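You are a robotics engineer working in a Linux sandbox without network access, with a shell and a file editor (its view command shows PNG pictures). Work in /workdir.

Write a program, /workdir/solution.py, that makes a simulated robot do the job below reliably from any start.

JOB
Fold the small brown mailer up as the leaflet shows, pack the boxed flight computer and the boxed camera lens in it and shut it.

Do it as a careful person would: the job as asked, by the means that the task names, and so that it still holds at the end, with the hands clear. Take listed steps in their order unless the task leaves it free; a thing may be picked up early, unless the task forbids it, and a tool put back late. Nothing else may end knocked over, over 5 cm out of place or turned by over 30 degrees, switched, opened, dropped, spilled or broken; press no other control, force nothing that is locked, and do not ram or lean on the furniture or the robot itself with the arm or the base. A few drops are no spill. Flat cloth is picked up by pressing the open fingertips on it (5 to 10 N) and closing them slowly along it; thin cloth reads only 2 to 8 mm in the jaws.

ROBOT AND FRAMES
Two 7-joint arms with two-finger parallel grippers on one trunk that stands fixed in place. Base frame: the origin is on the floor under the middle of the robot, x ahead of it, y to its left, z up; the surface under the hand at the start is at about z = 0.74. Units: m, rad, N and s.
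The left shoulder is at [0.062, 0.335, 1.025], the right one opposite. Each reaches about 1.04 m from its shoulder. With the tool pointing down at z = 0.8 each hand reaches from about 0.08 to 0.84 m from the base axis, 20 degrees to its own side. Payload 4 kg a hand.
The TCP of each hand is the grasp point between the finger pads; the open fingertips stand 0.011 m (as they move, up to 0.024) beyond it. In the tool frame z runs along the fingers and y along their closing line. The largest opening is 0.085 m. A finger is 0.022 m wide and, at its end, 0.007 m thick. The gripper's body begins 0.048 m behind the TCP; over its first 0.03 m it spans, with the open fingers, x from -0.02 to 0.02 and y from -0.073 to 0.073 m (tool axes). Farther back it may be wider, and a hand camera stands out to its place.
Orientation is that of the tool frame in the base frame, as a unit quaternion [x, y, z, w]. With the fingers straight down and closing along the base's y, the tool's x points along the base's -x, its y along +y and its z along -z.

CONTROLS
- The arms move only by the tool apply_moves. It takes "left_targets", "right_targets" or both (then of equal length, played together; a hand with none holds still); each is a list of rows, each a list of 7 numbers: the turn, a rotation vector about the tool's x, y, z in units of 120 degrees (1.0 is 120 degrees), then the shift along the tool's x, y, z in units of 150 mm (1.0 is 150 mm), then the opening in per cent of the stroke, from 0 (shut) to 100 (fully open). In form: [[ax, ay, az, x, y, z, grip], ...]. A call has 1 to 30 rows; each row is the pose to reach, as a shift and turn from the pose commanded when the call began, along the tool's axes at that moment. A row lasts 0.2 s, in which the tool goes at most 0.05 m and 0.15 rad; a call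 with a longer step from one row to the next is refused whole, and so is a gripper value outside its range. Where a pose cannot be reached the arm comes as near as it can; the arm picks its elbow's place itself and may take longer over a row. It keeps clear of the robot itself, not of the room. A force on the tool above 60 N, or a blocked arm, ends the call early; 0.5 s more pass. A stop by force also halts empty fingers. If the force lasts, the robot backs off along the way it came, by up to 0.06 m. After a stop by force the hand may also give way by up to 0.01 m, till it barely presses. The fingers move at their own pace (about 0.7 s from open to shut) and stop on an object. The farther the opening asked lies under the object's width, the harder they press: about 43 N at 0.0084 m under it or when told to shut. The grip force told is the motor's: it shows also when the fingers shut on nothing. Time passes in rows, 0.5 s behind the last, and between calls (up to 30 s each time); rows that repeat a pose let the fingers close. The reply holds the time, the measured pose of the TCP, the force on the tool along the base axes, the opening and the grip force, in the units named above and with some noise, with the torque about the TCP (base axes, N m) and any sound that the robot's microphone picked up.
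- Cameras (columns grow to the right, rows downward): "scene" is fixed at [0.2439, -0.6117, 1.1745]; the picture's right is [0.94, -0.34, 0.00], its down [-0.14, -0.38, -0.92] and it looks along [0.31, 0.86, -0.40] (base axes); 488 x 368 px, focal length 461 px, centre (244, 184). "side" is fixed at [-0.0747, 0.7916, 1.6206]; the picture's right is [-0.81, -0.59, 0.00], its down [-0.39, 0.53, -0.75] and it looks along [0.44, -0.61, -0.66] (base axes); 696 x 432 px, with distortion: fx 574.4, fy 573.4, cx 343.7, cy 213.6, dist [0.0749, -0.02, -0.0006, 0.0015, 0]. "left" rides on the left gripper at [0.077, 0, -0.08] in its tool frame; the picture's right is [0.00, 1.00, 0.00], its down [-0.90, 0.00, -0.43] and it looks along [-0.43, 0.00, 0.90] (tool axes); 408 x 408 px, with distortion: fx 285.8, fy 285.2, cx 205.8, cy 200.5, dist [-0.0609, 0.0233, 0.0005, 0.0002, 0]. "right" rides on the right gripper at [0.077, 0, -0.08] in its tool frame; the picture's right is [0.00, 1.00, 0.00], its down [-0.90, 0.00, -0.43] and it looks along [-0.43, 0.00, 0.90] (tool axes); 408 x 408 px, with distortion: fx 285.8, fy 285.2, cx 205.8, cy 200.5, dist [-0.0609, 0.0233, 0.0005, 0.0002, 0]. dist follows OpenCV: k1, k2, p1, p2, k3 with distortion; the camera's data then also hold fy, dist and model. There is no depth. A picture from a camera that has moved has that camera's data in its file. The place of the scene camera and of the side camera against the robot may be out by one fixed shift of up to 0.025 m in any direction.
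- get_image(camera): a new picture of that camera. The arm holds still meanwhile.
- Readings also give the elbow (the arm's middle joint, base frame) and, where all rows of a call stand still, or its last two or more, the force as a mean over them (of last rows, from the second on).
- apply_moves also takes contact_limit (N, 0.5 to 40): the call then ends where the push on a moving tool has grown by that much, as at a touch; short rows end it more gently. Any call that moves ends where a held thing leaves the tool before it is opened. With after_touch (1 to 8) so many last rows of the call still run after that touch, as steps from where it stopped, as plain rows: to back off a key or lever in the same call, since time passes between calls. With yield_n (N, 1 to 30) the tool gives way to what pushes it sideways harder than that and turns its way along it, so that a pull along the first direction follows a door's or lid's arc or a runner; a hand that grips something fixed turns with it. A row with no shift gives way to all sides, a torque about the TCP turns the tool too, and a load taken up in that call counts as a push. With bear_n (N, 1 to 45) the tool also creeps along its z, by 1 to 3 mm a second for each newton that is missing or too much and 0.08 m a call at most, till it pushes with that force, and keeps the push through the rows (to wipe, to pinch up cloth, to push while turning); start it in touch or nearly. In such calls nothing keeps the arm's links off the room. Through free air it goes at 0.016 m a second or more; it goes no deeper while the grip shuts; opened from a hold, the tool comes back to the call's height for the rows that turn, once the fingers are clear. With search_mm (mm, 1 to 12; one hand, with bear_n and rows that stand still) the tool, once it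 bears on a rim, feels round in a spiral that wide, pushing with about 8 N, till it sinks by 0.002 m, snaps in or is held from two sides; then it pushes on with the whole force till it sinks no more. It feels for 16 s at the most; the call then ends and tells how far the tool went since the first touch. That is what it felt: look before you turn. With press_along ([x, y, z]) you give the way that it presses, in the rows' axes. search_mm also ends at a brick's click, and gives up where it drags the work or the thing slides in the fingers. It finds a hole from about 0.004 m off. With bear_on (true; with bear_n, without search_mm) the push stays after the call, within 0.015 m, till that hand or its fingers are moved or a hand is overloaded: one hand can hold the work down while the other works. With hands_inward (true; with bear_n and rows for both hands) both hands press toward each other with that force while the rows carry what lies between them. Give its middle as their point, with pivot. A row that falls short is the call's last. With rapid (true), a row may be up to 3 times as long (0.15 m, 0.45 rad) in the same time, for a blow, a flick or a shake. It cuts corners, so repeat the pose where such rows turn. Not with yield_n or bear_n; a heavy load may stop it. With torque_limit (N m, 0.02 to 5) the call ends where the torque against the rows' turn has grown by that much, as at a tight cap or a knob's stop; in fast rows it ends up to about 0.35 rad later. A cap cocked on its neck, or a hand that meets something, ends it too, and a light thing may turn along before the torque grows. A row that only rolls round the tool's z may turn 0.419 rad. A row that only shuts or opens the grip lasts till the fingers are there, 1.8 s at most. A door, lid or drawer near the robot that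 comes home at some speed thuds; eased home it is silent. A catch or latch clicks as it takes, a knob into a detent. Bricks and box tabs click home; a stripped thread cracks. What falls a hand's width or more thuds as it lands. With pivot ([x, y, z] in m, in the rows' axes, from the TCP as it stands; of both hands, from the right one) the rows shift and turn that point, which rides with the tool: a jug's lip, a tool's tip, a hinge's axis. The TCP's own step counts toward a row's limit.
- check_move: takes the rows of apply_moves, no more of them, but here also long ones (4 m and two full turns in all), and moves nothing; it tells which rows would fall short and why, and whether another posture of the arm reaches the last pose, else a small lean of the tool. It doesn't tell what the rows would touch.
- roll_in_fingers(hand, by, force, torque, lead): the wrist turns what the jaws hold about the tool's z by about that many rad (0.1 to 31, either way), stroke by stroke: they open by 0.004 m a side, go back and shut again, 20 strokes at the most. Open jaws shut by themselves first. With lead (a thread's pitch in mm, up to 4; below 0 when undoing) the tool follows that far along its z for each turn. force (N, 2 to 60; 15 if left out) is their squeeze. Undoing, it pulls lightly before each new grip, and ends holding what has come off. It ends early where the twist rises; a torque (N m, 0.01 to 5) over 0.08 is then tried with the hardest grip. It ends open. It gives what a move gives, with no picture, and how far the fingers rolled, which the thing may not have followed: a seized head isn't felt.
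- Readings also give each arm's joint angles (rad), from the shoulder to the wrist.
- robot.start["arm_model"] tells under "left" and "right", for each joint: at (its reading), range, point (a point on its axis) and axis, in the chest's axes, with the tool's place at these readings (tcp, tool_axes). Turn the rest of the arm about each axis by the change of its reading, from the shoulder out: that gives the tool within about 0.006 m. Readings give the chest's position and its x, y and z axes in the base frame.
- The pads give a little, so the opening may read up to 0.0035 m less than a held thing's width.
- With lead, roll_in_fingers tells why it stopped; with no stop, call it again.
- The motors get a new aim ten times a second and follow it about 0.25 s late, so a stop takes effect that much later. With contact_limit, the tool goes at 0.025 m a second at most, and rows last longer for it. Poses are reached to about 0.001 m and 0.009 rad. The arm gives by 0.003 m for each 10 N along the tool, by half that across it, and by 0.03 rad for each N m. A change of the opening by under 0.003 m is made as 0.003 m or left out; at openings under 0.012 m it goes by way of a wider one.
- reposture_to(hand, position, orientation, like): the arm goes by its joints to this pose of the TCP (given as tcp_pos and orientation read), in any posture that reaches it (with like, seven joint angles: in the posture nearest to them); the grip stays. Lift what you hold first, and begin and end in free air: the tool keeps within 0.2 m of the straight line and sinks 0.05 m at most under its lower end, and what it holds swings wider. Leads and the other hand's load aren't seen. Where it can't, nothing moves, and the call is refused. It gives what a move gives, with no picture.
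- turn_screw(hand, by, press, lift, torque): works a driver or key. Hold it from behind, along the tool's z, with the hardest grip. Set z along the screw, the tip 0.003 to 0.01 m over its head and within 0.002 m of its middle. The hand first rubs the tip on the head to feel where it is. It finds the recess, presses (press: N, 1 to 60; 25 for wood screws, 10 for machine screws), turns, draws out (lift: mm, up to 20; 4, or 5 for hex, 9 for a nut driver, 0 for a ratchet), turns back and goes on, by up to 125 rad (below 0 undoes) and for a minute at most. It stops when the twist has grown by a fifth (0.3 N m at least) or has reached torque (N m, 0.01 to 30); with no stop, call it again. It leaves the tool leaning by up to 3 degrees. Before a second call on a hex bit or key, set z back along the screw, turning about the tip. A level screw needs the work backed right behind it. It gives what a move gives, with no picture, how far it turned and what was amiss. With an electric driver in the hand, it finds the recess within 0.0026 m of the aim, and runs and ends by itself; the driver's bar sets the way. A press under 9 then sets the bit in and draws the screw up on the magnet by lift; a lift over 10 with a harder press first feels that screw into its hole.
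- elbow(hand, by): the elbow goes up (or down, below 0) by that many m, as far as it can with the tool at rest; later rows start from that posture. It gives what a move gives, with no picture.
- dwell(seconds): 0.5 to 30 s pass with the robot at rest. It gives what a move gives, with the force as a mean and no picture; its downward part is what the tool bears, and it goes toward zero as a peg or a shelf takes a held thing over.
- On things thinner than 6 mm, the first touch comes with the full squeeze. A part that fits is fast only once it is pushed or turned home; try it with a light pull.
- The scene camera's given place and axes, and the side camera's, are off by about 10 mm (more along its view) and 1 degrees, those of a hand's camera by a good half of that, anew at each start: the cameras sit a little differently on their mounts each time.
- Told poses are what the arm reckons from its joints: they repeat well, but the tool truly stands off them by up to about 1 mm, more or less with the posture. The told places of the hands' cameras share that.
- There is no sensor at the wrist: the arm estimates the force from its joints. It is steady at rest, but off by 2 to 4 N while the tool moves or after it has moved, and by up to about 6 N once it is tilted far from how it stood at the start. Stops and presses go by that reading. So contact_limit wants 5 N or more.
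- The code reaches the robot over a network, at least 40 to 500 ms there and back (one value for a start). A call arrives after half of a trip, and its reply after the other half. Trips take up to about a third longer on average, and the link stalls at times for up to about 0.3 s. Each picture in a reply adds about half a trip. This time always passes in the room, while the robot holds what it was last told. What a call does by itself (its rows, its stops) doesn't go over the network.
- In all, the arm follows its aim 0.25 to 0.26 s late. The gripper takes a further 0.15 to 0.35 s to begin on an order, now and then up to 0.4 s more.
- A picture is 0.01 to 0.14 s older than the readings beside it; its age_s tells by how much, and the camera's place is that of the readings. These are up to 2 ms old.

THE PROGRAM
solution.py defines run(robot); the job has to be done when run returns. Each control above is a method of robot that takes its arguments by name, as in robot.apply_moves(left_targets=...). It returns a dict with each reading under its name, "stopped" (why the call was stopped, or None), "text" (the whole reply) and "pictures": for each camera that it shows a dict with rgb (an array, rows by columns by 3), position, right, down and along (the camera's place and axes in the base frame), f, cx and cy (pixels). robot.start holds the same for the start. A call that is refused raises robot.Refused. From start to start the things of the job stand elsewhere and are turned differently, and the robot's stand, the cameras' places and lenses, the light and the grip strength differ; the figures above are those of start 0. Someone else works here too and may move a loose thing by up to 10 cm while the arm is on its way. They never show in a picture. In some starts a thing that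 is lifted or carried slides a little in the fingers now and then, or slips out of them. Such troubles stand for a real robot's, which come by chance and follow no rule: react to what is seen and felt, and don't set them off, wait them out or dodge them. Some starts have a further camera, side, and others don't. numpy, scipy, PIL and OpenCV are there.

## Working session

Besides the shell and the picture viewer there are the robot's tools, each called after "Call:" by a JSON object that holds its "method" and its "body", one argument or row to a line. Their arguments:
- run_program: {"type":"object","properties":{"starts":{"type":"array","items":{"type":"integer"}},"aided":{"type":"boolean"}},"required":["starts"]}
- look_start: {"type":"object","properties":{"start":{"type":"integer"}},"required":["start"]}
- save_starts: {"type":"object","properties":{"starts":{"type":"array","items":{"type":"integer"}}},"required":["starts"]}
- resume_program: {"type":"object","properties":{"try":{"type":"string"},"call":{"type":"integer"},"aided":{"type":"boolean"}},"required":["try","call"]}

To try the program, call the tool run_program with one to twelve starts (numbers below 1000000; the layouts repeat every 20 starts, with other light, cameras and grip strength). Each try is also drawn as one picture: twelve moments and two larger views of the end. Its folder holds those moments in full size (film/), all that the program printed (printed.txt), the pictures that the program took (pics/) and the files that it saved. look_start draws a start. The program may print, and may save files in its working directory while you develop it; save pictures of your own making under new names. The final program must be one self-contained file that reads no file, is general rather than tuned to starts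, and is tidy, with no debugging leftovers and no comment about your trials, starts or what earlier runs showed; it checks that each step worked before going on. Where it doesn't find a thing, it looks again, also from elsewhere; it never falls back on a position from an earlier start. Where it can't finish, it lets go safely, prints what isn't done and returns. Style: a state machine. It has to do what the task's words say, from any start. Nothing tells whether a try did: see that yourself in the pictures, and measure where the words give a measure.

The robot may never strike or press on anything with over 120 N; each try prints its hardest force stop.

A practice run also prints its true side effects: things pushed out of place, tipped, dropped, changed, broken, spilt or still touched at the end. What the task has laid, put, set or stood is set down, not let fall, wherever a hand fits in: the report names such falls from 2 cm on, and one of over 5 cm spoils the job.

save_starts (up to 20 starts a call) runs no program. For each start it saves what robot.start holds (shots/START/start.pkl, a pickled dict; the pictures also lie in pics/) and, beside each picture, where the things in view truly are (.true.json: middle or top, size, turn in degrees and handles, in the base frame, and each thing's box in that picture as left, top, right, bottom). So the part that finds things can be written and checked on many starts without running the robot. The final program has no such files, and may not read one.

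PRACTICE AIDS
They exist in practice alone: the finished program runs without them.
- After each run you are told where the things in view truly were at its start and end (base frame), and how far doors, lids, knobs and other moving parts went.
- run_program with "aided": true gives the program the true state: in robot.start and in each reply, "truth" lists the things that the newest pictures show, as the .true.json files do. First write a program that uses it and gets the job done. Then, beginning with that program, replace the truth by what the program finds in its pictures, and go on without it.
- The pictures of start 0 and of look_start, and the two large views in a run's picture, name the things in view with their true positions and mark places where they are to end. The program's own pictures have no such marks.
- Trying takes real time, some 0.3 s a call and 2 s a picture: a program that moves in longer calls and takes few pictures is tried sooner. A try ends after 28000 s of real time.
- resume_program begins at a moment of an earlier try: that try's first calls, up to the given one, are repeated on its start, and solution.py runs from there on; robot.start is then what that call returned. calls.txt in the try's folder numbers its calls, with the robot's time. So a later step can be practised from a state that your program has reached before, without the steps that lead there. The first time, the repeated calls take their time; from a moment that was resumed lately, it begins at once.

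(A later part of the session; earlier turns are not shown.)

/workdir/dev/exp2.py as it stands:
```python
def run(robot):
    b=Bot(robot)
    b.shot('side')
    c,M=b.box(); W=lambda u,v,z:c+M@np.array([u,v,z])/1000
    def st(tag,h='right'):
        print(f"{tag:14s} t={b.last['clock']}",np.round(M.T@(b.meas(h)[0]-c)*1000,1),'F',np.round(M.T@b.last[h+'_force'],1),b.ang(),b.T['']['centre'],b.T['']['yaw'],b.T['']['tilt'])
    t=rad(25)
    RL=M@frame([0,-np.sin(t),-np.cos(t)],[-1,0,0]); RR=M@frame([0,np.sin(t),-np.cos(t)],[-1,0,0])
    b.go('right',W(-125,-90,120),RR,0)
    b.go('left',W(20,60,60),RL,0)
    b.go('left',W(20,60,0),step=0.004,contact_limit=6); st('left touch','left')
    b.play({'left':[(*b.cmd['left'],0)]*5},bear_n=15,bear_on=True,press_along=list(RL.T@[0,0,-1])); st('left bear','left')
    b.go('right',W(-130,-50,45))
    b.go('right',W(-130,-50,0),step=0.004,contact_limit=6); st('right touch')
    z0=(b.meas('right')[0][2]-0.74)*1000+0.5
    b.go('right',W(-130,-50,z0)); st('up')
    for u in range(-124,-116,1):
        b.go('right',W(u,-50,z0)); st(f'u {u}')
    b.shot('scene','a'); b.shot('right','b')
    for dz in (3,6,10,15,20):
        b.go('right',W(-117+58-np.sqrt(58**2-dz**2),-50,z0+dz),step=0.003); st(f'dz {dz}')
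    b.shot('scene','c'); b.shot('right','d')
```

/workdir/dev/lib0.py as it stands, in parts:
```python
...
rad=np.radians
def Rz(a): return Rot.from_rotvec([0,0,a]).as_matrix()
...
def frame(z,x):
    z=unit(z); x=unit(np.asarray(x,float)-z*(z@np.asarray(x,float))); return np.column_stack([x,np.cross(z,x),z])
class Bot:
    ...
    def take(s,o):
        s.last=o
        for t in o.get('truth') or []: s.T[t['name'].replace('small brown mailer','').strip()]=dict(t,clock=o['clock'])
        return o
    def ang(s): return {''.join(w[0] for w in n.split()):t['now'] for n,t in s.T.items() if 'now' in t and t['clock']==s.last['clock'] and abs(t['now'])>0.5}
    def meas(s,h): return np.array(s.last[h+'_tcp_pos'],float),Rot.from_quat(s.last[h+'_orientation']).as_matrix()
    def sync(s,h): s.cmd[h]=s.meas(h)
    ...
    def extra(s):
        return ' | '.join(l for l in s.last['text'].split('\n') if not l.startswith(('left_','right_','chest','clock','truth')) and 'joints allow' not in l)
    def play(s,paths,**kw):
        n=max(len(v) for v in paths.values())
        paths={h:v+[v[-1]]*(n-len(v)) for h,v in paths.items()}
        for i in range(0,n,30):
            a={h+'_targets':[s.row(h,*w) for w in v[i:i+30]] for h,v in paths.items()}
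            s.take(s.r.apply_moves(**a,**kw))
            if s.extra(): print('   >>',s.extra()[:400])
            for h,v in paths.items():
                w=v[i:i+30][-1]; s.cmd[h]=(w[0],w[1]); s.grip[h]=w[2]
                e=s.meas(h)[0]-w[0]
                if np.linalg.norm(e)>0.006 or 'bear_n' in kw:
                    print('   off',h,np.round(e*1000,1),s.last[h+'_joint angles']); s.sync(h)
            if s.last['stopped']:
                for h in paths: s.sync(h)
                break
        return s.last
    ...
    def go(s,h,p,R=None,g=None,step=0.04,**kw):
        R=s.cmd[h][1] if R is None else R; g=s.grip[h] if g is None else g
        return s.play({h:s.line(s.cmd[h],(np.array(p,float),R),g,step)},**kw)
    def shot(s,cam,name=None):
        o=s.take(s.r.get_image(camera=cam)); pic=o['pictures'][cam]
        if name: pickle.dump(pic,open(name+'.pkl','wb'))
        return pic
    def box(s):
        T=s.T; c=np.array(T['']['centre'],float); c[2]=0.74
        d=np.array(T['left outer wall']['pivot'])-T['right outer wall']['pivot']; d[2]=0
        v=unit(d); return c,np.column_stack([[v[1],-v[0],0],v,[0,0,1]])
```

Call:
{"method": "run_program", "body": {
  "starts": [6],
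  "aided": true
}}

```text
start 6: the program crashed; ended at 1 s after 1 calls; force stops 0; side effects: none; picture: runs/003_start6/film.png
truly, at the start (base frame, m): small brown mailer middle [0.428, 0.009, 0.741], turned -82.0 degrees; boxed flight computer middle [0.388, 0.304, 0.748], turned -28.0 degrees; small brown mailer inside top [0.432, 0.01, 0.743], turned -82.0 degrees; boxed camera lens middle [0.397, -0.291, 0.748], turned 134.0 degrees; small brown mailer right inner wall middle [0.453, -0.172, 0.741], turned to -0.0 degrees (shut 90.0, open 0.0); small brown mailer right wall top middle [0.448, -0.14, 0.741], turned to -0.0 degrees (shut 90.0, open 0.0); small brown mailer right back ear middle [0.521, -0.086, 0.741], turned to 0.0 degrees (shut 90.0, open 0.0); small brown mailer right outer wall middle [0.444, -0.108, 0.741], turned to -0.0 degrees (shut 90.0, open 0.0); small brown mailer right lid wing middle [0.6, -0.067, 0.741], turned to 0.0 degrees (shut 90.0, open 0.0); small brown mailer right front ear middle [0.364, -0.108, 0.741], turned to -0.0 degrees (shut 90.0, open 0.0); small brown mailer back wall middle [0.508, 0.02, 0.741], turned to -0.0 degrees (shut 90.0, open 0.0); small brown mailer left inner wall middle [0.404, 0.191, 0.741], turned to -0.0 degrees (shut 90.0, open 0.0); small brown mailer left wall top middle [0.408, 0.159, 0.741], turned to -0.0 degrees (shut 90.0, open 0.0); small brown mailer lid middle [0.587, 0.031, 0.741], turned to -0.0 degrees (shut 90.0, open 0.0); small brown mailer left outer wall middle [0.412, 0.126, 0.741], turned to -0.0 degrees (shut 90.0, open 0.0); small brown mailer left back ear middle [0.493, 0.127, 0.741], turned to 0.0 degrees (shut 90.0, open 0.0)
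truly, at the end (base frame, m): small brown mailer middle [0.428, 0.009, 0.741], turned -82.0 degrees; boxed flight computer middle [0.388, 0.304, 0.748], turned -28.0 degrees; small brown mailer inside top [0.432, 0.01, 0.743], turned -82.0 degrees; boxed camera lens middle [0.397, -0.291, 0.748], turned 134.0 degrees; small brown mailer right inner wall middle [0.453, -0.172, 0.741], turned to -0.0 degrees (shut 90.0, open 0.0); small brown mailer right wall top middle [0.448, -0.14, 0.741], turned to -0.0 degrees (shut 90.0, open 0.0); small brown mailer right back ear middle [0.521, -0.086, 0.741], turned to 0.0 degrees (shut 90.0, open 0.0); small brown mailer right outer wall middle [0.444, -0.108, 0.741], turned to -0.0 degrees (shut 90.0, open 0.0); small brown mailer right lid wing middle [0.6, -0.067, 0.741], turned to 0.0 degrees (shut 90.0, open 0.0); small brown mailer right front ear middle [0.364, -0.108, 0.741], turned to -0.0 degrees (shut 90.0, open 0.0); small brown mailer back wall middle [0.508, 0.02, 0.741], turned to -0.0 degrees (shut 90.0, open 0.0); small brown mailer left inner wall middle [0.404, 0.191, 0.741], turned to -0.0 degrees (shut 90.0, open 0.0); small brown mailer left wall top middle [0.408, 0.159, 0.741], turned to -0.0 degrees (shut 90.0, open 0.0); small brown mailer lid middle [0.587, 0.031, 0.741], turned to -0.0 degrees (shut 90.0, open 0.0); small brown mailer left outer wall middle [0.412, 0.126, 0.741], turned to -0.0 degrees (shut 90.0, open 0.0); small brown mailer left back ear middle [0.493, 0.127, 0.741], turned to 0.0 degrees (shut 90.0, open 0.0)
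truly, parts that move: small brown mailer right inner wall turns from 90 (shut) to 0 (open) degrees: -0 at the start, -0 to -0 on the way, -0 at the end; small brown mailer right wall top turns from 90 (shut) to 0 (open) degrees: -0 at the start, -0 to -0 on the way, -0 at the end; small brown mailer right back ear turns from 90 (shut) to 0 (open) degrees: 0 at the start, 0 to 0 on the way, 0 at the end; small brown mailer right outer wall turns from 90 (shut) to 0 (open) degrees: -0 at the start, -0 to -0 on the way, -0 at the end; small brown mailer right lid wing turns from 90 (shut) to 0 (open) degrees: 0 at the start, 0 to 0 on the way, 0 at the end; small brown mailer right front ear turns from 90 (shut) to 0 (open) degrees: -0 at the start, -0 to -0 on the way, -0 at the end; small brown mailer back wall turns from 90 (shut) to 0 (open) degrees: -0 at the start, -0 to -0 on the way, -0 at the end; small brown mailer left inner wall turns from 90 (shut) to 0 (open) degrees: -0 at the start, -0 to -0 on the way, -0 at the end
Traceback (most recent call last):
  File "solution.py", line 61, in run
    b.shot('side')
    ~~~~~~^^^^^^^^
  File "solution.py", line 52, in shot
    o=s.take(s.r.get_image(camera=cam)); pic=o['pictures'][cam]
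  File "solution.py", line 18, in take
    for t in o.get('truth') or []: s.T[t['name'].replace('small brown mailer','').strip()]=dict(t,clock=o['clock'])
                                                                                                        ~^^^^^^^^^
KeyError: 'clock'
```

```bash
cd /workdir; cat $(ls -d runs/* | tail -1)/printed.txt
```

```text
Traceback (most recent call last):
  File "solution.py", line 61, in run
    b.shot('side')
    ~~~~~~^^^^^^^^
  File "solution.py", line 52, in shot
    o=s.take(s.r.get_image(camera=cam)); pic=o['pictures'][cam]
  File "solution.py", line 18, in take
    for t in o.get('truth') or []: s.T[t['name'].replace('small brown mailer','').strip()]=dict(t,clock=o['clock'])
                                                                                                        ~^^^^^^^^^
KeyError: 'clock'
```

```bash
cd /workdir && python3 - <<'E'
s=open('dev/lib0.py').read()
s=s.replace("""        s.last=o
        for t in o.get('truth') or []: s.T[t['name'].replace('small brown mailer','').strip()]=dict(t,clock=o['clock'])""","""        if 'left_tcp_pos' in o: s.last=o
        for t in o.get('truth') or []: s.T[t['name'].replace('small brown mailer','').strip()]=dict(t,clock=s.last['clock'])""")
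open('dev/lib0.py','w').write(s)
s=open('dev/exp2.py').read()
s=s.replace("    b.shot('side')\n","").replace("    b.go('right',W(-130,-50,45))\n","    b.go('right',W(-130,-50,45)); b.shot('right','a0')\n")
open('dev/exp2.py','w').write(s)
E
cat dev/lib0.py dev/exp2.py > solution.py
```

```text
(no output)
```

Call:
{"method": "run_program", "body": {
  "starts": [6],
  "aided": true
}}

```text
start 6: the program ran to its end; ended at 34 s after 25 calls; force stops 0; side effects: returns box is still touched; picture: runs/004_start6/film.png
truly, at the start (base frame, m): small brown mailer middle [0.428, 0.009, 0.741], turned -82.0 degrees; boxed flight computer middle [0.388, 0.304, 0.748], turned -28.0 degrees; small brown mailer inside top [0.432, 0.01, 0.743], turned -82.0 degrees; boxed camera lens middle [0.397, -0.291, 0.748], turned 134.0 degrees; small brown mailer right inner wall middle [0.453, -0.172, 0.741], turned to -0.0 degrees (shut 90.0, open 0.0); small brown mailer right wall top middle [0.448, -0.14, 0.741], turned to -0.0 degrees (shut 90.0, open 0.0); small brown mailer right back ear middle [0.521, -0.086, 0.741], turned to 0.0 degrees (shut 90.0, open 0.0); small brown mailer right outer wall middle [0.444, -0.108, 0.741], turned to -0.0 degrees (shut 90.0, open 0.0); small brown mailer right lid wing middle [0.6, -0.067, 0.741], turned to 0.0 degrees (shut 90.0, open 0.0); small brown mailer right front ear middle [0.364, -0.108, 0.741], turned to -0.0 degrees (shut 90.0, open 0.0); small brown mailer back wall middle [0.508, 0.02, 0.741], turned to -0.0 degrees (shut 90.0, open 0.0); small brown mailer left inner wall middle [0.404, 0.191, 0.741], turned to -0.0 degrees (shut 90.0, open 0.0); small brown mailer left wall top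 middle [0.408, 0.159, 0.741], turned to -0.0 degrees (shut 90.0, open 0.0); small brown mailer lid middle [0.587, 0.031, 0.741], turned to -0.0 degrees (shut 90.0, open 0.0); small brown mailer left outer wall middle [0.412, 0.126, 0.741], turned to -0.0 degrees (shut 90.0, open 0.0); small brown mailer left back ear middle [0.493, 0.127, 0.741], turned to 0.0 degrees (shut 90.0, open 0.0)
truly, at the end (base frame, m): small brown mailer middle [0.43, 0.009, 0.741], turned -82.0 degrees; boxed flight computer middle [0.388, 0.304, 0.748], turned -28.0 degrees; small brown mailer inside top [0.434, 0.009, 0.743], turned -82.0 degrees; boxed camera lens middle [0.397, -0.291, 0.748], turned 134.0 degrees; small brown mailer left outer wall middle [0.413, 0.125, 0.741], turned to 0.0 degrees (shut 90.0, open 0.0); small brown mailer front wall middle [0.351, -0.003, 0.742], turned to 0.8 degrees (shut 90.0, open 0.0); small brown mailer left back ear middle [0.493, 0.127, 0.742], turned to 0.0 degrees (shut 90.0, open 0.0); small brown mailer right front ear middle [0.368, -0.109, 0.742], turned to 0.0 degrees (shut 90.0, open 0.0); small brown mailer back wall middle [0.511, 0.021, 0.741], turned to 0.0 degrees (shut 90.0, open 0.0); small brown mailer left wall top middle [0.408, 0.158, 0.742], turned to -0.0 degrees (shut 90.0, open 0.0); small brown mailer left front ear middle [0.336, 0.103, 0.742], turned to 0.0 degrees (shut 90.0, open 0.0); small brown mailer left inner wall middle [0.403, 0.189, 0.742], turned to -0.0 degrees (shut 90.0, open 0.0); small brown mailer right outer wall middle [0.448, -0.108, 0.742], turned to 0.0 degrees (shut 90.0, open 0.0); small brown mailer left lid wing middle [0.575, 0.13, 0.742], turned to 0.0 degrees (shut 90.0, open 0.0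); small brown mailer lid middle [0.589, 0.032, 0.742], turned to -0.0 degrees (shut 90.0, open 0.0); small brown mailer right wall top middle [0.453, -0.141, 0.742], turned to -0.0 degrees (shut 90.0, open 0.0)
truly, parts that move: small brown mailer right inner wall turns from 90 (shut) to 0 (open) degrees: -0 at the start, -0 to -0 on the way, -0 at the end; small brown mailer right wall top turns from 90 (shut) to 0 (open) degrees: -0 at the start, -0 to -0 on the way, -0 at the end; small brown mailer right back ear turns from 90 (shut) to 0 (open) degrees: 0 at the start, 0 to 0 on the way, 0 at the end; small brown mailer right outer wall turns from 90 (shut) to 0 (open) degrees: -0 at the start, -0 to -0 on the way, 0 at the end; small brown mailer right lid wing turns from 90 (shut) to 0 (open) degrees: 0 at the start, 0 to 0 on the way, 0 at the end; small brown mailer right front ear turns from 90 (shut) to 0 (open) degrees: -0 at the start, -0 to -0 on the way, 0 at the end; small brown mailer back wall turns from 90 (shut) to 0 (open) degrees: -0 at the start, -0 to -0 on the way, 0 at the end; small brown mailer left inner wall turns from 90 (shut) to 0 (open) degrees: -0 at the start, -0 to -0 on the way, -0 at the end
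   >> stopped in row 12 (left hand): the force on the tool changed by as much as was asked; the commanded pose now lies on the row's line, as far along as the tool got
   off left [-0.7  0.2 25.7] [-0.122, 0.857, -0.682, 2.058, 0.651, 0.183, 2.059]
left touch     t=8.1 [19.4 60.3 25.7] F [-0.7 -0.   2.3] {} [0.428, 0.009, 0.741] -82.0 0
   off left [ 0.4 -0.3 -0.9] [-0.12, 0.86, -0.677, 2.059, 0.654, 0.175, 2.058]
left bear      t=10.1 [19.7 60.  24.8] F [-3.3  2.6 14.7] {} [0.428, 0.009, 0.741] -82.0 0
   >> stopped in row 8 (right hand): the force on the tool changed by as much as was asked; the commanded pose now lies on the row's line, as far along as the tool got
   off right [-1.3 -0.3 22.5] [0.072, 0.771, -0.581, 2.337, 0.346, -0.037, 2.454]
right touch    t=14.8 [-131.3  -50.1   22.5] F [-0.2 -0.9  3.2] {} [0.428, 0.009, 0.741] -82.0 0
up             t=15.9 [-129.4  -49.8   22.7] F [ 0.4 -1.6  1.7] {} [0.428, 0.009, 0.741] -82.0 0
u -124         t=17.0 [-123.5  -50.4   22.6] F [ 1.1 -1.   0.8] {} [0.428, 0.009, 0.741] -82.0 0
u -123         t=18.1 [-121.8  -50.1   23. ] F [ 0.4 -0.3  0.4] {} [0.429, 0.009, 0.741] -82.0 0
u -122         t=19.2 [-121.4  -50.4   23. ] F [-0.2 -1.  -0.4] {} [0.429, 0.009, 0.741] -82.0 0
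u -121         t=20.4 [-119.9  -49.8   23.1] F [ 0.2 -1.7  0.3] {} [0.429, 0.009, 0.741] -82.0 0
u -120         t=21.6 [-119.4  -50.2   23.2] F [ 1.  -0.8  0.6] {} [0.429, 0.009, 0.741] -82.0 0
u -119         t=22.7 [-119.4  -49.9   22.8] F [-1.9 -1.6  0.6] {} [0.429, 0.009, 0.741] -82.0 0
u -118         t=23.8 [-119.1  -50.1   22.8] F [-3.  -2.2  1.1] {} [0.429, 0.009, 0.741] -82.0 0
u -117         t=25.0 [-118.2  -50.5   23.1] F [-3.4 -2.2  0.1] {} [0.43, 0.009, 0.741] -82.0 0
dz 3           t=27.6 [-117.6  -51.    25.4] F [-2.  -2.6 -0.5] {'fw': 2.1} [0.43, 0.009, 0.741] -82.0 0
dz 6           t=29.0 [-117.   -50.4   28.2] F [-3.4 -2.5 -0.5] {'fw': 3.6} [0.43, 0.009, 0.741] -82.0 0
dz 10          t=30.3 [-114.2  -49.9   32.8] F [0.4 0.5 0.9] {'fw': 0.8} [0.43, 0.009, 0.741] -81.0 0
dz 15          t=31.6 [-114.4  -50.4   37.5] F [-1.   0.2  0. ] {'fw': 0.8} [0.43, 0.009, 0.741] -81.0 0
dz 20          t=33.0 [-112.9  -50.1   43.1] F [-0.5 -1.2  0.5] {'fw': 0.8} [0.43, 0.009, 0.741] -82.0 0
```

```bash
cd /workdir; cat $(ls -d runs/* | tail -1)/printed.txt
```

```text
   >> stopped in row 12 (left hand): the force on the tool changed by as much as was asked; the commanded pose now lies on the row's line, as far along as the tool got
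   off left [-0.7  0.2 25.7] [-0.122, 0.857, -0.682, 2.058, 0.651, 0.183, 2.059]
left touch     t=8.1 [19.4 60.3 25.7] F [-0.7 -0.   2.3] {} [0.428, 0.009, 0.741] -82.0 0
   off left [ 0.4 -0.3 -0.9] [-0.12, 0.86, -0.677, 2.059, 0.654, 0.175, 2.058]
left bear      t=10.1 [19.7 60.  24.8] F [-3.3  2.6 14.7] {} [0.428, 0.009, 0.741] -82.0 0
   >> stopped in row 8 (right hand): the force on the tool changed by as much as was asked; the commanded pose now lies on the row's line, as far along as the tool got
   off right [-1.3 -0.3 22.5] [0.072, 0.771, -0.581, 2.337, 0.346, -0.037, 2.454]
right touch    t=14.8 [-131.3  -50.1   22.5] F [-0.2 -0.9  3.2] {} [0.428, 0.009, 0.741] -82.0 0
up             t=15.9 [-129.4  -49.8   22.7] F [ 0.4 -1.6  1.7] {} [0.428, 0.009, 0.741] -82.0 0
u -124         t=17.0 [-123.5  -50.4   22.6] F [ 1.1 -1.   0.8] {} [0.428, 0.009, 0.741] -82.0 0
u -123         t=18.1 [-121.8  -50.1   23. ] F [ 0.4 -0.3  0.4] {} [0.429, 0.009, 0.741] -82.0 0
u -122         t=19.2 [-121.4  -50.4   23. ] F [-0.2 -1.  -0.4] {} [0.429, 0.009, 0.741] -82.0 0
u -121         t=20.4 [-119.9  -49.8   23.1] F [ 0.2 -1.7  0.3] {} [0.429, 0.009, 0.741] -82.0 0
u -120         t=21.6 [-119.4  -50.2   23.2] F [ 1.  -0.8  0.6] {} [0.429, 0.009, 0.741] -82.0 0
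u -119         t=22.7 [-119.4  -49.9   22.8] F [-1.9 -1.6  0.6] {} [0.429, 0.009, 0.741] -82.0 0
u -118         t=23.8 [-119.1  -50.1   22.8] F [-3.  -2.2  1.1] {} [0.429, 0.009, 0.741] -82.0 0
u -117         t=25.0 [-118.2  -50.5   23.1] F [-3.4 -2.2  0.1] {} [0.43, 0.009, 0.741] -82.0 0
dz 3           t=27.6 [-117.6  -51.    25.4] F [-2.  -2.6 -0.5] {'fw': 2.1} [0.43, 0.009, 0.741] -82.0 0
dz 6           t=29.0 [-117.   -50.4   28.2] F [-3.4 -2.5 -0.5] {'fw': 3.6} [0.43, 0.009, 0.741] -82.0 0
dz 10          t=30.3 [-114.2  -49.9   32.8] F [0.4 0.5 0.9] {'fw': 0.8} [0.43, 0.009, 0.741] -81.0 0
dz 15          t=31.6 [-114.4  -50.4   37.5] F [-1.   0.2  0. ] {'fw': 0.8} [0.43, 0.009, 0.741] -81.0 0
dz 20          t=33.0 [-112.9  -50.1   43.1] F [-0.5 -1.2  0.5] {'fw': 0.8} [0.43, 0.009, 0.741] -82.0 0
```

```bash
cd /workdir; cat > dev/show.py <<'E'
import sys,pickle,cv2,numpy as np,glob,os
# usage: show.py run names... [s=scale] [n=cols]
args=[a for a in sys.argv[1:] if '=' not in a]; kw=dict(a.split('=') for a in sys.argv[1:] if '=' in a)
run=sorted(glob.glob('/workdir/runs/*'))[-1] if args[0]=='last' else glob.glob(f'/workdir/runs/{args[0]}*')[0]
sc=float(kw.get('s',1.3)); n=int(kw.get('n',3)); ims=[]
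for a in args[1:]:
    fs=sorted(glob.glob(f'{run}/{a}.pkl')+glob.glob(f'{run}/pics/{a}.png')+glob.glob(f'{run}/{a}.png'))
    for f in fs:
        im=pickle.load(open(f,'rb'))['rgb'][:,:,::-1] if f.endswith('pkl') else cv2.imread(f)
        if 'crop' in kw and im.shape[0]!=im.shape[1]:
            x0,y0,x1,y1=map(int,kw['crop'].split(',')); im=im[y0:y1,x0:x1]
        H=int(408*sc); im=cv2.resize(np.ascontiguousarray(im),(int(im.shape[1]*H/im.shape[0]),H),interpolation=cv2.INTER_CUBIC)
        cv2.putText(im,os.path.basename(f)[:-4],(4,18),0,0.6,(0,255,255),2); ims.append(im)
rows=[np.hstack(ims[i:i+n]) for i in range(0,len(ims),n)]; w=max(r.shape[1] for r in rows)
cv2.imwrite('/tmp/a.png',np.vstack([np.pad(r,((0,0),(0,w-r.shape[1]),(0,0))) for r in rows]))
E
python3 dev/show.py last a b
```

```text
(no output)
```

View /tmp/a.png

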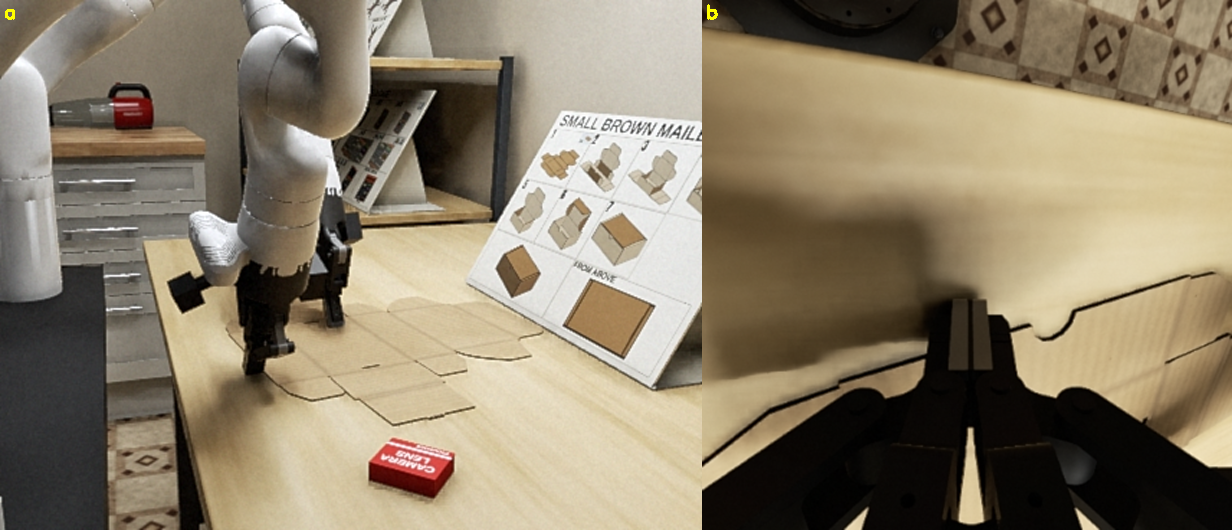

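```bash
cd /workdir && cat > dev/exp2.py <<'E'
def run(robot):
    b=Bot(robot)
    c,M=b.box(); W=lambda u,v,z:c+M@np.array([u,v,z])/1000
    def st(tag,h='right'):
        print(f"{tag:10s} t={b.last['clock']}",np.round(M.T@(b.meas(h)[0]-c)*1000,1),'F',np.round(M.T@b.last[h+'_force'],1),b.ang(),b.T['']['centre'][:2],b.T['']['tilt'])
    t=rad(25)
    RL=M@frame([-np.sin(t),0,-np.cos(t)],[-1,0,0]); RR=M@frame([0,np.sin(t),-np.cos(t)],[-1,0,0])
    RL=M@frame([-np.sin(t),0,-np.cos(t)],[1,0,0])
    b.go('right',W(-135,-120,150),RR,0)
    b.take(robot.reposture_to(hand='left',position=list(W(40,100,200)),orientation=list(Rot.from_matrix(RL).as_quat()))); b.sync('left')
    print(b.last['left_joint angles'])
    b.go('left',W(40,0,40),RL,100)
    b.go('left',W(40,0,0),step=0.004,contact_limit=6); st('left touch','left')
    b.play({'left':[(*b.cmd['left'],100)]*5},bear_n=20,bear_on=True,press_along=list(RL.T@[0,0,-1])); st('left bear','left')
    b.go('right',W(-130,-35,45)); b.shot('right','a0')
    b.go('right',W(-130,-35,0),step=0.004,contact_limit=6); st('right touch')
    z0=(b.meas('right')[0][2]-0.74)*1000+0.3
    b.go('right',W(-130,-35,z0)); st('up')
    for u in (-122,-120,-119,-118):
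        b.go('right',W(u,-35,z0)); st(f'u {u}')
    for dz in (3,6,10,15,20,25):
        b.go('right',W(-118+58-np.sqrt(58**2-dz**2),-35,z0+dz),step=0.003); st(f'dz {dz}')
    b.shot('scene','c')
    for u in (-95,-80,-70,-62,-55,-45,-35):
        b.go('right',W(u,-35,z0+25),step=0.01); st(f'u {u}')
        b.go('right',W(-125,-35,z0+25),step=0.01); st(f'  back')
    b.shot('scene','d')
    for i in range(3):
        b.take(robot.dwell(seconds=10)); st('dwell')
E
cat dev/lib0.py dev/exp2.py > solution.py; sed -i "s/if s.extra(): print('   >>',s.extra()\[:400\])/if s.extra(): print('   >>',s.extra().replace('the force on the tool changed by as much as was asked; the commanded pose now lies on the row\\\\'s line, as far along as the tool got','touch')[:300])/" dev/lib0.py; cat dev/lib0.py dev/exp2.py > solution.py; python3 -c "import solution"
```

```text
(no output)
```

Call:
{"method": "run_program", "body": {
  "starts": [6],
  "aided": true
}}

```text
start 6: the program ran to its end; ended at 102 s after 38 calls; force stops 0; side effects: returns box is still touched; picture: runs/005_start6/film.png
truly, at the start (base frame, m): small brown mailer middle [0.428, 0.009, 0.741], turned -82.0 degrees; boxed flight computer middle [0.388, 0.304, 0.748], turned -28.0 degrees; small brown mailer inside top [0.432, 0.01, 0.743], turned -82.0 degrees; boxed camera lens middle [0.397, -0.291, 0.748], turned 134.0 degrees; small brown mailer right inner wall middle [0.453, -0.172, 0.741], turned to -0.0 degrees (shut 90.0, open 0.0); small brown mailer right wall top middle [0.448, -0.14, 0.741], turned to -0.0 degrees (shut 90.0, open 0.0); small brown mailer right back ear middle [0.521, -0.086, 0.741], turned to 0.0 degrees (shut 90.0, open 0.0); small brown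 mailer right outer wall middle [0.444, -0.108, 0.741], turned to -0.0 degrees (shut 90.0, open 0.0); small brown mailer right lid wing middle [0.6, -0.067, 0.741], turned to 0.0 degrees (shut 90.0, open 0.0); small brown mailer right front ear middle [0.364, -0.108, 0.741], turned to -0.0 degrees (shut 90.0, open 0.0); small brown mailer back wall middle [0.508, 0.02, 0.741], turned to -0.0 degrees (shut 90.0, open 0.0); small brown mailer left inner wall middle [0.404, 0.191, 0.741], turned to -0.0 degrees (shut 90.0, open 0.0); small brown mailer left wall top middle [0.408, 0.159, 0.741], turned to -0.0 degrees (shut 90.0, open 0.0); small brown mailer lid middle [0.587, 0.031, 0.741], turned to -0.0 degrees (shut 90.0, open 0.0); small brown mailer left outer wall middle [0.412, 0.126, 0.741], turned to -0.0 degrees (shut 90.0, open 0.0); small brown mailer left back ear middle [0.493, 0.127, 0.741], turned to 0.0 degrees (shut 90.0, open 0.0)
truly, at the end (base frame, m): small brown mailer middle [0.43, 0.008, 0.741], turned -82.0 degrees; boxed flight computer middle [0.388, 0.304, 0.748], turned -28.0 degrees; small brown mailer inside top [0.434, 0.009, 0.743], turned -82.0 degrees; boxed camera lens middle [0.397, -0.291, 0.748], turned 134.0 degrees; small brown mailer back wall middle [0.511, 0.019, 0.742], turned to 0.2 degrees (shut 90.0, open 0.0); small brown mailer front wall middle [0.35, -0.003, 0.742], turned to 0.8 degrees (shut 90.0, open 0.0); small brown mailer right front ear middle [0.366, -0.109, 0.742], turned to -0.0 degrees (shut 90.0, open 0.0); small brown mailer right back ear middle [0.524, -0.088, 0.742], turned to 0.0 degrees (shut 90.0, open 0.0); small brown mailer left back ear middle [0.495, 0.125, 0.742], turned to 0.0 degrees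 (shut 90.0, open 0.0); small brown mailer lid middle [0.589, 0.03, 0.742], turned to 0.0 degrees (shut 90.0, open 0.0); small brown mailer right outer wall middle [0.446, -0.109, 0.742], turned to 0.1 degrees (shut 90.0, open 0.0); small brown mailer left outer wall middle [0.414, 0.125, 0.742], turned to 0.1 degrees (shut 90.0, open 0.0); small brown mailer left front ear middle [0.337, 0.104, 0.742], turned to -0.0 degrees (shut 90.0, open 0.0); small brown mailer right lid wing middle [0.603, -0.068, 0.742], turned to -0.0 degrees (shut 90.0, open 0.0); small brown mailer right wall top middle [0.451, -0.141, 0.742], turned to -0.0 degrees (shut 90.0, open 0.0); small brown mailer left lid wing middle [0.576, 0.127, 0.742], turned to -0.0 degrees (shut 90.0, open 0.0)
truly, parts that move: small brown mailer right inner wall turns from 90 (shut) to 0 (open) degrees: -0 at the start, -0 to -0 on the way, -0 at the end; small brown mailer right wall top turns from 90 (shut) to 0 (open) degrees: -0 at the start, -0 to -0 on the way, -0 at the end; small brown mailer right back ear turns from 90 (shut) to 0 (open) degrees: 0 at the start, 0 to 0 on the way, 0 at the end; small brown mailer right outer wall turns from 90 (shut) to 0 (open) degrees: -0 at the start, -0 to 0.1 on the way, 0.1 at the end; small brown mailer right lid wing turns from 90 (shut) to 0 (open) degrees: 0 at the start, 0 to 0 on the way, -0 at the end; small brown mailer right front ear turns from 90 (shut) to 0 (open) degrees: -0 at the start, -0 to -0 on the way, -0 at the end; small brown mailer back wall turns from 90 (shut) to 0 (open) degrees: -0 at the start, -0 to 1.3 on the way, 0.2 at the end; small brown mailer left inner wall turns from 90 (shut) to 0 (open) degrees: -0 at the start,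 -0 to -0 on the way, -0 at the end
ght touch t=22.8 [-130.4  -35.6   22.5] F [-0.9 -1.3  1.8] {} [0.428, 0.009] 0
up         t=23.9 [-129.6  -34.7   22.7] F [-0.6 -0.1  0.6] {} [0.428, 0.009] 0
u -122     t=25.0 [-121.9  -34.9   23. ] F [-0.7 -1.9  0.9] {} [0.428, 0.009] 0
u -120     t=26.2 [-119.5  -34.9   22.6] F [-0.2 -1.2  0.8] {} [0.428, 0.009] 0
u -119     t=27.3 [-119.4  -34.9   22.6] F [-1.9 -2.5  0.8] {} [0.428, 0.009] 0
u -118     t=28.5 [-119.3  -34.9   22.6] F [-2.9 -1.5  1.1] {} [0.429, 0.009] 0
dz 3       t=29.8 [-119.   -35.4   25.2] F [-2.9 -0.5  0.4] {'fw': 2.0} [0.429, 0.009] 0
dz 6       t=31.1 [-118.7  -35.7   28.1] F [-3.6 -1.5  0.1] {'fw': 2.3} [0.429, 0.009] 0
dz 10      t=32.5 [-118.2  -35.2   32. ] F [-4.1 -0.4 -1.6] {'bw': 1.3, 'fw': 3.2} [0.429, 0.009] 1
dz 15      t=33.8 [-115.1  -34.6   38.1] F [ 1.3 -0.9  0.4] {'fw': 0.9} [0.429, 0.009] 0
dz 20      t=35.1 [-113.7  -34.7   42.5] F [ 0.3 -1.8  0.2] {'fw': 0.9} [0.429, 0.009] 0
dz 25      t=36.4 [-111.6  -34.6   47.8] F [ 0.5 -1.   2.8] {'fw': 0.9} [0.429, 0.009] 0
u -95      t=38.4 [-94.5 -34.6  46.8] F [ 2.4 -0.7  0.2] {'fw': 0.9} [0.429, 0.009] 0
  back     t=40.1 [-124.4  -34.8   47.7] F [ 0.3 -0.  -0.4] {'fw': 0.9} [0.429, 0.009] 0
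u -80      t=42.0 [-79.2 -35.   47.3] F [-0.1 -0.3  0.6] {'fw': 0.8} [0.429, 0.009] 0
  back     t=44.0 [-124.3  -34.8   47.2] F [-0.9 -0.2  1. ] {'fw': 0.8} [0.43, 0.009] 0
u -70      t=46.1 [-69.7 -34.8  47.6] F [ 0.4 -0.4 -0.6] {'fw': 0.8} [0.43, 0.008] 0
  back     t=48.2 [-124.2  -35.1   47.7] F [ 0.9 -0.3  0.2] {'fw': 0.8} [0.43, 0.008] 0
u -62      t=50.6 [-61.6 -34.5  47.8] F [-0.1 -0.8  1.5] {'fw': 0.8} [0.43, 0.008] 0
  back     t=52.9 [-124.1  -35.    47.6] F [ 0.4 -0.6  3. ] {'fw': 0.8} [0.43, 0.008] 0
u -55      t=55.5 [-53.7 -34.7  47.3] F [ 0.2 -0.3  0.4] {'fw': 0.8} [0.43, 0.008] 0
  back     t=58.0 [-123.6  -34.5   47.8] F [ 0.   1.  -0.1] {'fw': 0.8} [0.43, 0.008] 0
u -45      t=60.6 [-43.8 -35.4  46.8] F [ 0.2 -0.4  1.4] {'fw': 0.8} [0.43, 0.008] 0
  back     t=63.1 [-123.8  -35.2   47.4] F [ 0.1 -0.7  0.4] {'fw': 0.8} [0.43, 0.008] 0
u -35      t=65.9 [-34.5 -35.   47.6] F [0.3 0.1 0.3] {'fw': 0.8} [0.43, 0.008] 0
  back     t=68.6 [-124.   -35.2   47.7] F [ 1.1 -0.7  1.5] {'fw': 0.8} [0.43, 0.008] 0
dwell      t=80.2 [-124.1  -35.    47.7] F [ 1.  -0.7  1.6] {'fw': 0.8} [0.43, 0.008] 0
dwell      t=91.1 [-124.1  -35.    47.7] F [ 0.9 -0.6  1.5] {'fw': 0.8} [0.43, 0.008] 0
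dwell      t=102.1 [-124.1  -35.    47.7] F [ 0.8 -0.7  1.6] {'fw': 0.8} [0.43, 0.008] 0
```

```bash
cd /workdir && cat > dev/exp2.py <<'E'
def run(robot):
    b=Bot(robot)
    c,M=b.box(); W=lambda u,v,z:c+M@np.array([u,v,z])/1000
    def st(tag,h='right'):
        print(f"{tag:7s}",np.round(M.T@(b.meas(h)[0]-c)*1000,1),'F',np.round(M.T@b.last[h+'_force'],1),b.ang(),b.T['']['centre'][:2],b.T['']['tilt'])
    t=rad(25)
    RR=M@frame([0,np.sin(t),-np.cos(t)],[-1,0,0])
    RL=M@frame([-np.sin(t),0,-np.cos(t)],[1,0,0])
    b.go('right',W(-135,-120,150),RR,0)
    b.take(robot.reposture_to(hand='left',position=list(W(40,100,200)),orientation=list(Rot.from_matrix(RL).as_quat()))); b.sync('left')
    print(b.last['left_joint angles'])
    b.go('left',W(5,0,30),RL,100)
    b.go('left',W(5,0,0),step=0.004,contact_limit=6); st('left touch','left')
    b.play({'left':[(*b.cmd['left'],100)]*5},bear_n=30,bear_on=True,press_along=list(RL.T@[0,0,-1])); st('left bear','left')
    b.go('right',W(-130,-35,35)); b.shot('right','a0')
    b.go('right',W(-130,-35,0),step=0.004,contact_limit=6); st('right touch')
    z0=(b.meas('right')[0][2]-0.74)*1000+0.3
    b.go('right',W(-121,-35,z0)); st('up')
    al=list(RR.T@M[:,0])
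    b.play({'right':[(*b.cmd['right'],0)]*3},bear_n=10,press_along=al); st('push')
    for k in range(6):
        b.go('right',b.cmd['right'][0]+[0,0,0.004],step=0.001,bear_n=10,press_along=al); st(f'lift')
    b.shot('scene','c')
    for u in (-95,-80,-70,-62,-55,-45,-35):
        b.go('right',W(u,-35,z0+25),step=0.01); st(f'u {u}')
        b.go('right',W(-125,-35,z0+25),step=0.02); st(f' back')
    b.shot('scene','d')
    for i in range(2):
        b.take(robot.dwell(seconds=10)); st('dwell')
E
sed -i "s/print('   off',h,np.round(e\*1000,1),s.last\[h+'_joint angles'\]); s.sync(h)/s.sync(h)\n                    if not s.last['stopped'] and 'bear_n' not in kw: print('   off',h,np.round(e*1000,1),s.last[h+'_joint angles'])/" dev/lib0.py
cat dev/lib0.py dev/exp2.py > solution.py; python3 -c "import solution"
```

```text
(no output)
```

Call:
{"method": "run_program", "body": {
  "starts": [6],
  "aided": true
}}

```text
start 6: the program ran to its end; ended at 86 s after 34 calls; force stops 1, the hardest at 60 N; side effects: returns box is still touched; picture: runs/006_start6/film.png
truly, at the start (base frame, m): small brown mailer middle [0.428, 0.009, 0.741], turned -82.0 degrees; boxed flight computer middle [0.388, 0.304, 0.748], turned -28.0 degrees; small brown mailer inside top [0.432, 0.01, 0.743], turned -82.0 degrees; boxed camera lens middle [0.397, -0.291, 0.748], turned 134.0 degrees; small brown mailer right inner wall middle [0.453, -0.172, 0.741], turned to -0.0 degrees (shut 90.0, open 0.0); small brown mailer right wall top middle [0.448, -0.14, 0.741], turned to -0.0 degrees (shut 90.0, open 0.0); small brown mailer right back ear middle [0.521, -0.086, 0.741], turned to 0.0 degrees (shut 90.0, open 0.0); small brown mailer right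 outer wall middle [0.444, -0.108, 0.741], turned to -0.0 degrees (shut 90.0, open 0.0); small brown mailer right lid wing middle [0.6, -0.067, 0.741], turned to 0.0 degrees (shut 90.0, open 0.0); small brown mailer right front ear middle [0.364, -0.108, 0.741], turned to -0.0 degrees (shut 90.0, open 0.0); small brown mailer back wall middle [0.508, 0.02, 0.741], turned to -0.0 degrees (shut 90.0, open 0.0); small brown mailer left inner wall middle [0.404, 0.191, 0.741], turned to -0.0 degrees (shut 90.0, open 0.0); small brown mailer left wall top middle [0.408, 0.159, 0.741], turned to -0.0 degrees (shut 90.0, open 0.0); small brown mailer lid middle [0.587, 0.031, 0.741], turned to -0.0 degrees (shut 90.0, open 0.0); small brown mailer left outer wall middle [0.412, 0.126, 0.741], turned to -0.0 degrees (shut 90.0, open 0.0); small brown mailer left back ear middle [0.493, 0.127, 0.741], turned to 0.0 degrees (shut 90.0, open 0.0)
truly, at the end (base frame, m): small brown mailer middle [0.434, 0.008, 0.741], turned -81.0 degrees; boxed flight computer middle [0.388, 0.304, 0.748], turned -28.0 degrees; small brown mailer inside top [0.438, 0.009, 0.743], turned -81.0 degrees; boxed camera lens middle [0.397, -0.291, 0.748], turned 134.0 degrees; small brown mailer front wall middle [0.354, -0.004, 0.744], turned to 5.7 degrees (shut 90.0, open 0.0); small brown mailer back wall middle [0.514, 0.021, 0.742], turned to 0.0 degrees (shut 90.0, open 0.0); small brown mailer right front ear middle [0.372, -0.11, 0.744], turned to 0.2 degrees (shut 90.0, open 0.0); small brown mailer right outer wall middle [0.452, -0.108, 0.742], turned to 0.3 degrees (shut 90.0, open 0.0); small brown mailer left outer wall middle [0.416, 0.125, 0.742], turned to 0.6 degrees (shut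 90.0, open 0.0); small brown mailer right back ear middle [0.529, -0.086, 0.742], turned to 0.3 degrees (shut 90.0, open 0.0); small brown mailer left back ear middle [0.496, 0.127, 0.742], turned to 0.2 degrees (shut 90.0, open 0.0); small brown mailer left front ear middle [0.339, 0.103, 0.744], turned to 0.0 degrees (shut 90.0, open 0.0); small brown mailer right wall top middle [0.457, -0.141, 0.742], turned to -0.0 degrees (shut 90.0, open 0.0); small brown mailer left wall top middle [0.411, 0.158, 0.742], turned to -0.0 degrees (shut 90.0, open 0.0); small brown mailer lid middle [0.593, 0.033, 0.742], turned to -0.1 degrees (shut 90.0, open 0.0); small brown mailer right inner wall middle [0.461, -0.172, 0.742], turned to -0.0 degrees (shut 90.0, open 0.0)
truly, parts that move: small brown mailer right inner wall turns from 90 (shut) to 0 (open) degrees: -0 at the start, -0 to -0 on the way, -0 at the end; small brown mailer right wall top turns from 90 (shut) to 0 (open) degrees: -0 at the start, -0 to -0 on the way, -0 at the end; small brown mailer right back ear turns from 90 (shut) to 0 (open) degrees: 0 at the start, 0 to 0.4 on the way, 0.3 at the end; small brown mailer right outer wall turns from 90 (shut) to 0 (open) degrees: -0 at the start, -0 to 0.3 on the way, 0.3 at the end; small brown mailer right lid wing turns from 90 (shut) to 0 (open) degrees: 0 at the start, 0 to 0 on the way, 0 at the end; small brown mailer right front ear turns from 90 (shut) to 0 (open) degrees: -0 at the start, -0 to 0.2 on the way, 0.2 at the end; small brown mailer back wall turns from 90 (shut) to 0 (open) degrees: -0 at the start, -0 to 0.1 on the way, 0 at the end; small brown mailer left inner wall turns from 90 (shut) to 0 (open) degrees: -0 at the start, -0 to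 -0 on the way, -0 at the end
    32.4] F [-9.1 -3.3  0.8] {'fw': 9.8} [0.432, 0.009] 0
lift    [-113.4  -37.2   36.2] F [-8.6 -3.1 -1.4] {'fw': 13.5} [0.432, 0.009] 0
lift    [-112.5  -37.2   40.1] F [-9.7 -4.2 -0.2] {'fw': 17.7} [0.432, 0.009] 0
lift    [-110.7  -37.1   44.4] F [-7.6 -3.3  0.9] {'fw': 22.0} [0.432, 0.009] 0
   >> stops so far: 1, the hardest at 60 N | stopped in row 2 (left hand): the force on the tool passed its limit at 60 N (the readings are from after the stop); the commanded pose is now the measured one
u -95   [-106.5  -36.4   46.2] F [-0.2 -0.8 -0.3] {'low': 0.8, 'fw': 5.7} [0.434, 0.009] 0
   >> stops so far: 1, the hardest at 60 N
 back   [-125.6  -34.8   48.2] F [-1.2 -2.3  1.5] {'low': 0.6, 'fw': 5.7} [0.434, 0.008] 0
   >> stops so far: 1, the hardest at 60 N
u -80   [-79.9 -34.8  48. ] F [-0.5 -2.   1.7] {'low': 0.6, 'fw': 5.7} [0.434, 0.008] 0
   >> stops so far: 1, the hardest at 60 N
 back   [-125.8  -34.8   47.9] F [-0.2 -1.6  1.5] {'low': 0.6, 'fw': 5.7} [0.434, 0.008] 0
   >> stops so far: 1, the hardest at 60 N
u -70   [-70.2 -35.   47.8] F [ 0.9 -3.   0.9] {'low': 0.6, 'fw': 5.7} [0.434, 0.008] 0
   >> stops so far: 1, the hardest at 60 N
 back   [-125.4  -35.2   47.9] F [ 1.  -0.8  0.4] {'low': 0.6, 'fw': 5.7} [0.434, 0.008] 0
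   >> stops so far: 1, the hardest at 60 N
u -62   [-62.4 -34.6  47.8] F [-0.3 -0.7 -0.2] {'low': 0.6, 'fw': 5.7} [0.434, 0.008] 0
   >> stops so far: 1, the hardest at 60 N
 back   [-125.3  -35.1   47.9] F [ 0.1 -1.6  1.2] {'low': 0.6, 'fw': 5.7} [0.434, 0.008] 0
   >> stops so far: 1, the hardest at 60 N
u -55   [-55.6 -35.1  48. ] F [ 0.1 -1.4  1.9] {'low': 0.6, 'fw': 5.7} [0.434, 0.008] 0
   >> stops so far: 1, the hardest at 60 N
 back   [-125.1  -35.    48.3] F [ 0.5 -0.2  1.1] {'low': 0.6, 'fw': 5.7} [0.434, 0.008] 0
   >> stops so far: 1, the hardest at 60 N
u -45   [-45.5 -34.9  48.2] F [ 1.2 -0.5  1.9] {'low': 0.6, 'fw': 5.7} [0.434, 0.008] 0
   >> stops so far: 1, the hardest at 60 N
 back   [-125.9  -34.6   48.3] F [ 0.2 -1.5  0.9] {'low': 0.6, 'fw': 5.7} [0.434, 0.008] 0
   >> stops so far: 1, the hardest at 60 N
u -35   [-35.3 -35.6  48. ] F [-2.   0.8  1.5] {'low': 0.6, 'fw': 5.7} [0.434, 0.008] 0
   >> stops so far: 1, the hardest at 60 N
 back   [-125.9  -35.2   48. ] F [ 0.5 -0.9  0. ] {'low': 0.6, 'fw': 5.7} [0.434, 0.008] 0
dwell   [-125.3  -35.    48.1] F [-0.  -0.8  0. ] {'low': 0.6, 'fw': 5.7} [0.434, 0.008] 0
dwell   [-125.3  -35.    48.1] F [-0.1 -0.8  0. ] {'low': 0.6, 'fw': 5.7} [0.434, 0.008] 0
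```

```bash
cd /workdir && head -20 runs/006_start6/printed.txt; sed -n 10,19p runs/006_start6/calls.txt; cat > dev/exp3.py <<'E'
def run(robot):
    b=Bot(robot); b.grip={'left':100,'right':0}
    c=np.array([0.432,0.009,0.74]); M=Rz(rad(8.3)); W=lambda u,v,z:c+M@np.array([u,v,z])/1000
    def st(tag,h='right'):
        print(f"{tag:7s}",np.round(M.T@(b.meas(h)[0]-c)*1000,1),'F',np.round(M.T@b.last[h+'_force'],1),b.ang().get('fw'),b.T['']['centre'][:2],b.T['']['tilt'])
    st('start')
    R=b.cmd['right'][1]
    # finger's front face is 11 mm before the TCP, its tip 22.5 below
    def at(a,r,zt): 
        return W(-51.4-r*np.cos(rad(a))-11,-37,zt+22.5)
    b.play({'right':[(at(a,58.5,58.5*np.sin(rad(a))-(a-22)*0.3),R,0) for a in (25,30,35,40,45)]}); st('45')
    def tip(a,r=35): return W(-51.4-r*np.cos(rad(a))-2*np.sin(rad(a))-11,-37,r*np.sin(rad(a))+22.5)
    b.go('right',W(-125,-37,22.5+8),step=0.005); st(' back')
    for a in (60,75,90,105,120):
        u=-51.4-58*np.cos(rad(a))-11-2 if a<=90 else tip(a)[0]
        b.go('right',W(-100,-37,22.5+14),step=0.005)
        if a<=90: b.go('right',W(u,-37,22.5+25),step=0.005)
        else:
            b.go('right',W(-70,-37,22.5+25),step=0.005); b.go('right',tip(a),step=0.005)
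        st(f'{a}')
        b.go('right',W(-80,-37,22.5+25),step=0.01) if a>90 else None
        b.go('right',W(-125,-37,22.5+8),step=0.01); st(' back')
    for i in range(3):
        b.take(robot.dwell(seconds=15)); st('dwell')
    b.shot('scene','d')
E
sed -i "s/'clock','truth'))/'clock','truth','stops so far'))/" dev/lib0.py
cat dev/lib0.py dev/exp3.py > solution.py; python3 -c "import solution"
```

```text
[0.564, 0.716, 0.379, 1.292, -0.391, 1.599, -0.279]
   >> stopped in row 5 (left hand): touch
left touch [ 5.1 -0.2 17.3] F [-1.   2.5  1.2] {} [0.428, 0.009] 0
left bear [ 5.1 -0.4 16.3] F [-7.   9.4 30.2] {} [0.428, 0.009] 0
   >> stopped in row 5 (right hand): touch
right touch [-130.2  -35.2   22.4] F [ 0.1 -0.8  1.1] {} [0.428, 0.009] 0
up      [-121.2  -35.7   22.7] F [-0.1 -1.8  1.6] {} [0.428, 0.009] 0
push    [-117.5  -36.5   22.5] F [-7.3 -1.2  3.6] {} [0.43, 0.009] 0
lift    [-116.4  -36.8   25.4] F [-8.9 -2.3  1. ] {'fw': 3.1} [0.431, 0.009] 0
lift    [-115.7  -36.9   29.1] F [-8.2 -2.5  0.4] {'fw': 6.5} [0.431, 0.009] 0
lift    [-114.6  -37.    32.4] F [-9.1 -3.3  0.8] {'fw': 9.8} [0.432, 0.009] 0
lift    [-113.4  -37.2   36.2] F [-8.6 -3.1 -1.4] {'fw': 13.5} [0.432, 0.009] 0
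lift    [-112.5  -37.2   40.1] F [-9.7 -4.2 -0.2] {'fw': 17.7} [0.432, 0.009] 0
lift    [-110.7  -37.1   44.4] F [-7.6 -3.3  0.9] {'fw': 22.0} [0.432, 0.009] 0
   >> stops so far: 1, the hardest at 60 N | stopped in row 2 (left hand): the force on the tool passed its limit at 60 N (the readings are from after the stop); the commanded pose is now the measured one
u -95   [-106.5  -36.4   46.2] F [-0.2 -0.8 -0.3] {'low': 0.8, 'fw': 5.7} [0.434, 0.009] 0
   >> stops so far: 1, the hardest at 60 N
 back   [-125.6  -34.8   48.2] F [-1.2 -2.3  1.5] {'low': 0.6, 'fw': 5.7} [0.434, 0.008] 0
   >> stops so far: 1, the hardest at 60 N
u -80   [-79.9 -34.8  48. ] F [-0.5 -2.   1.7] {'low': 0.6, 'fw': 5.7} [0.434, 0.008] 0
10 24.2 s apply_moves
11 26.1 s apply_moves
12 28.1 s apply_moves
13 30.0 s apply_moves
14 31.9 s apply_moves
15 33.8 s apply_moves
16 35.7 s apply_moves
17 36.2 s get_image
18 37.8 s apply_moves
19 38.9 s apply_moves
```

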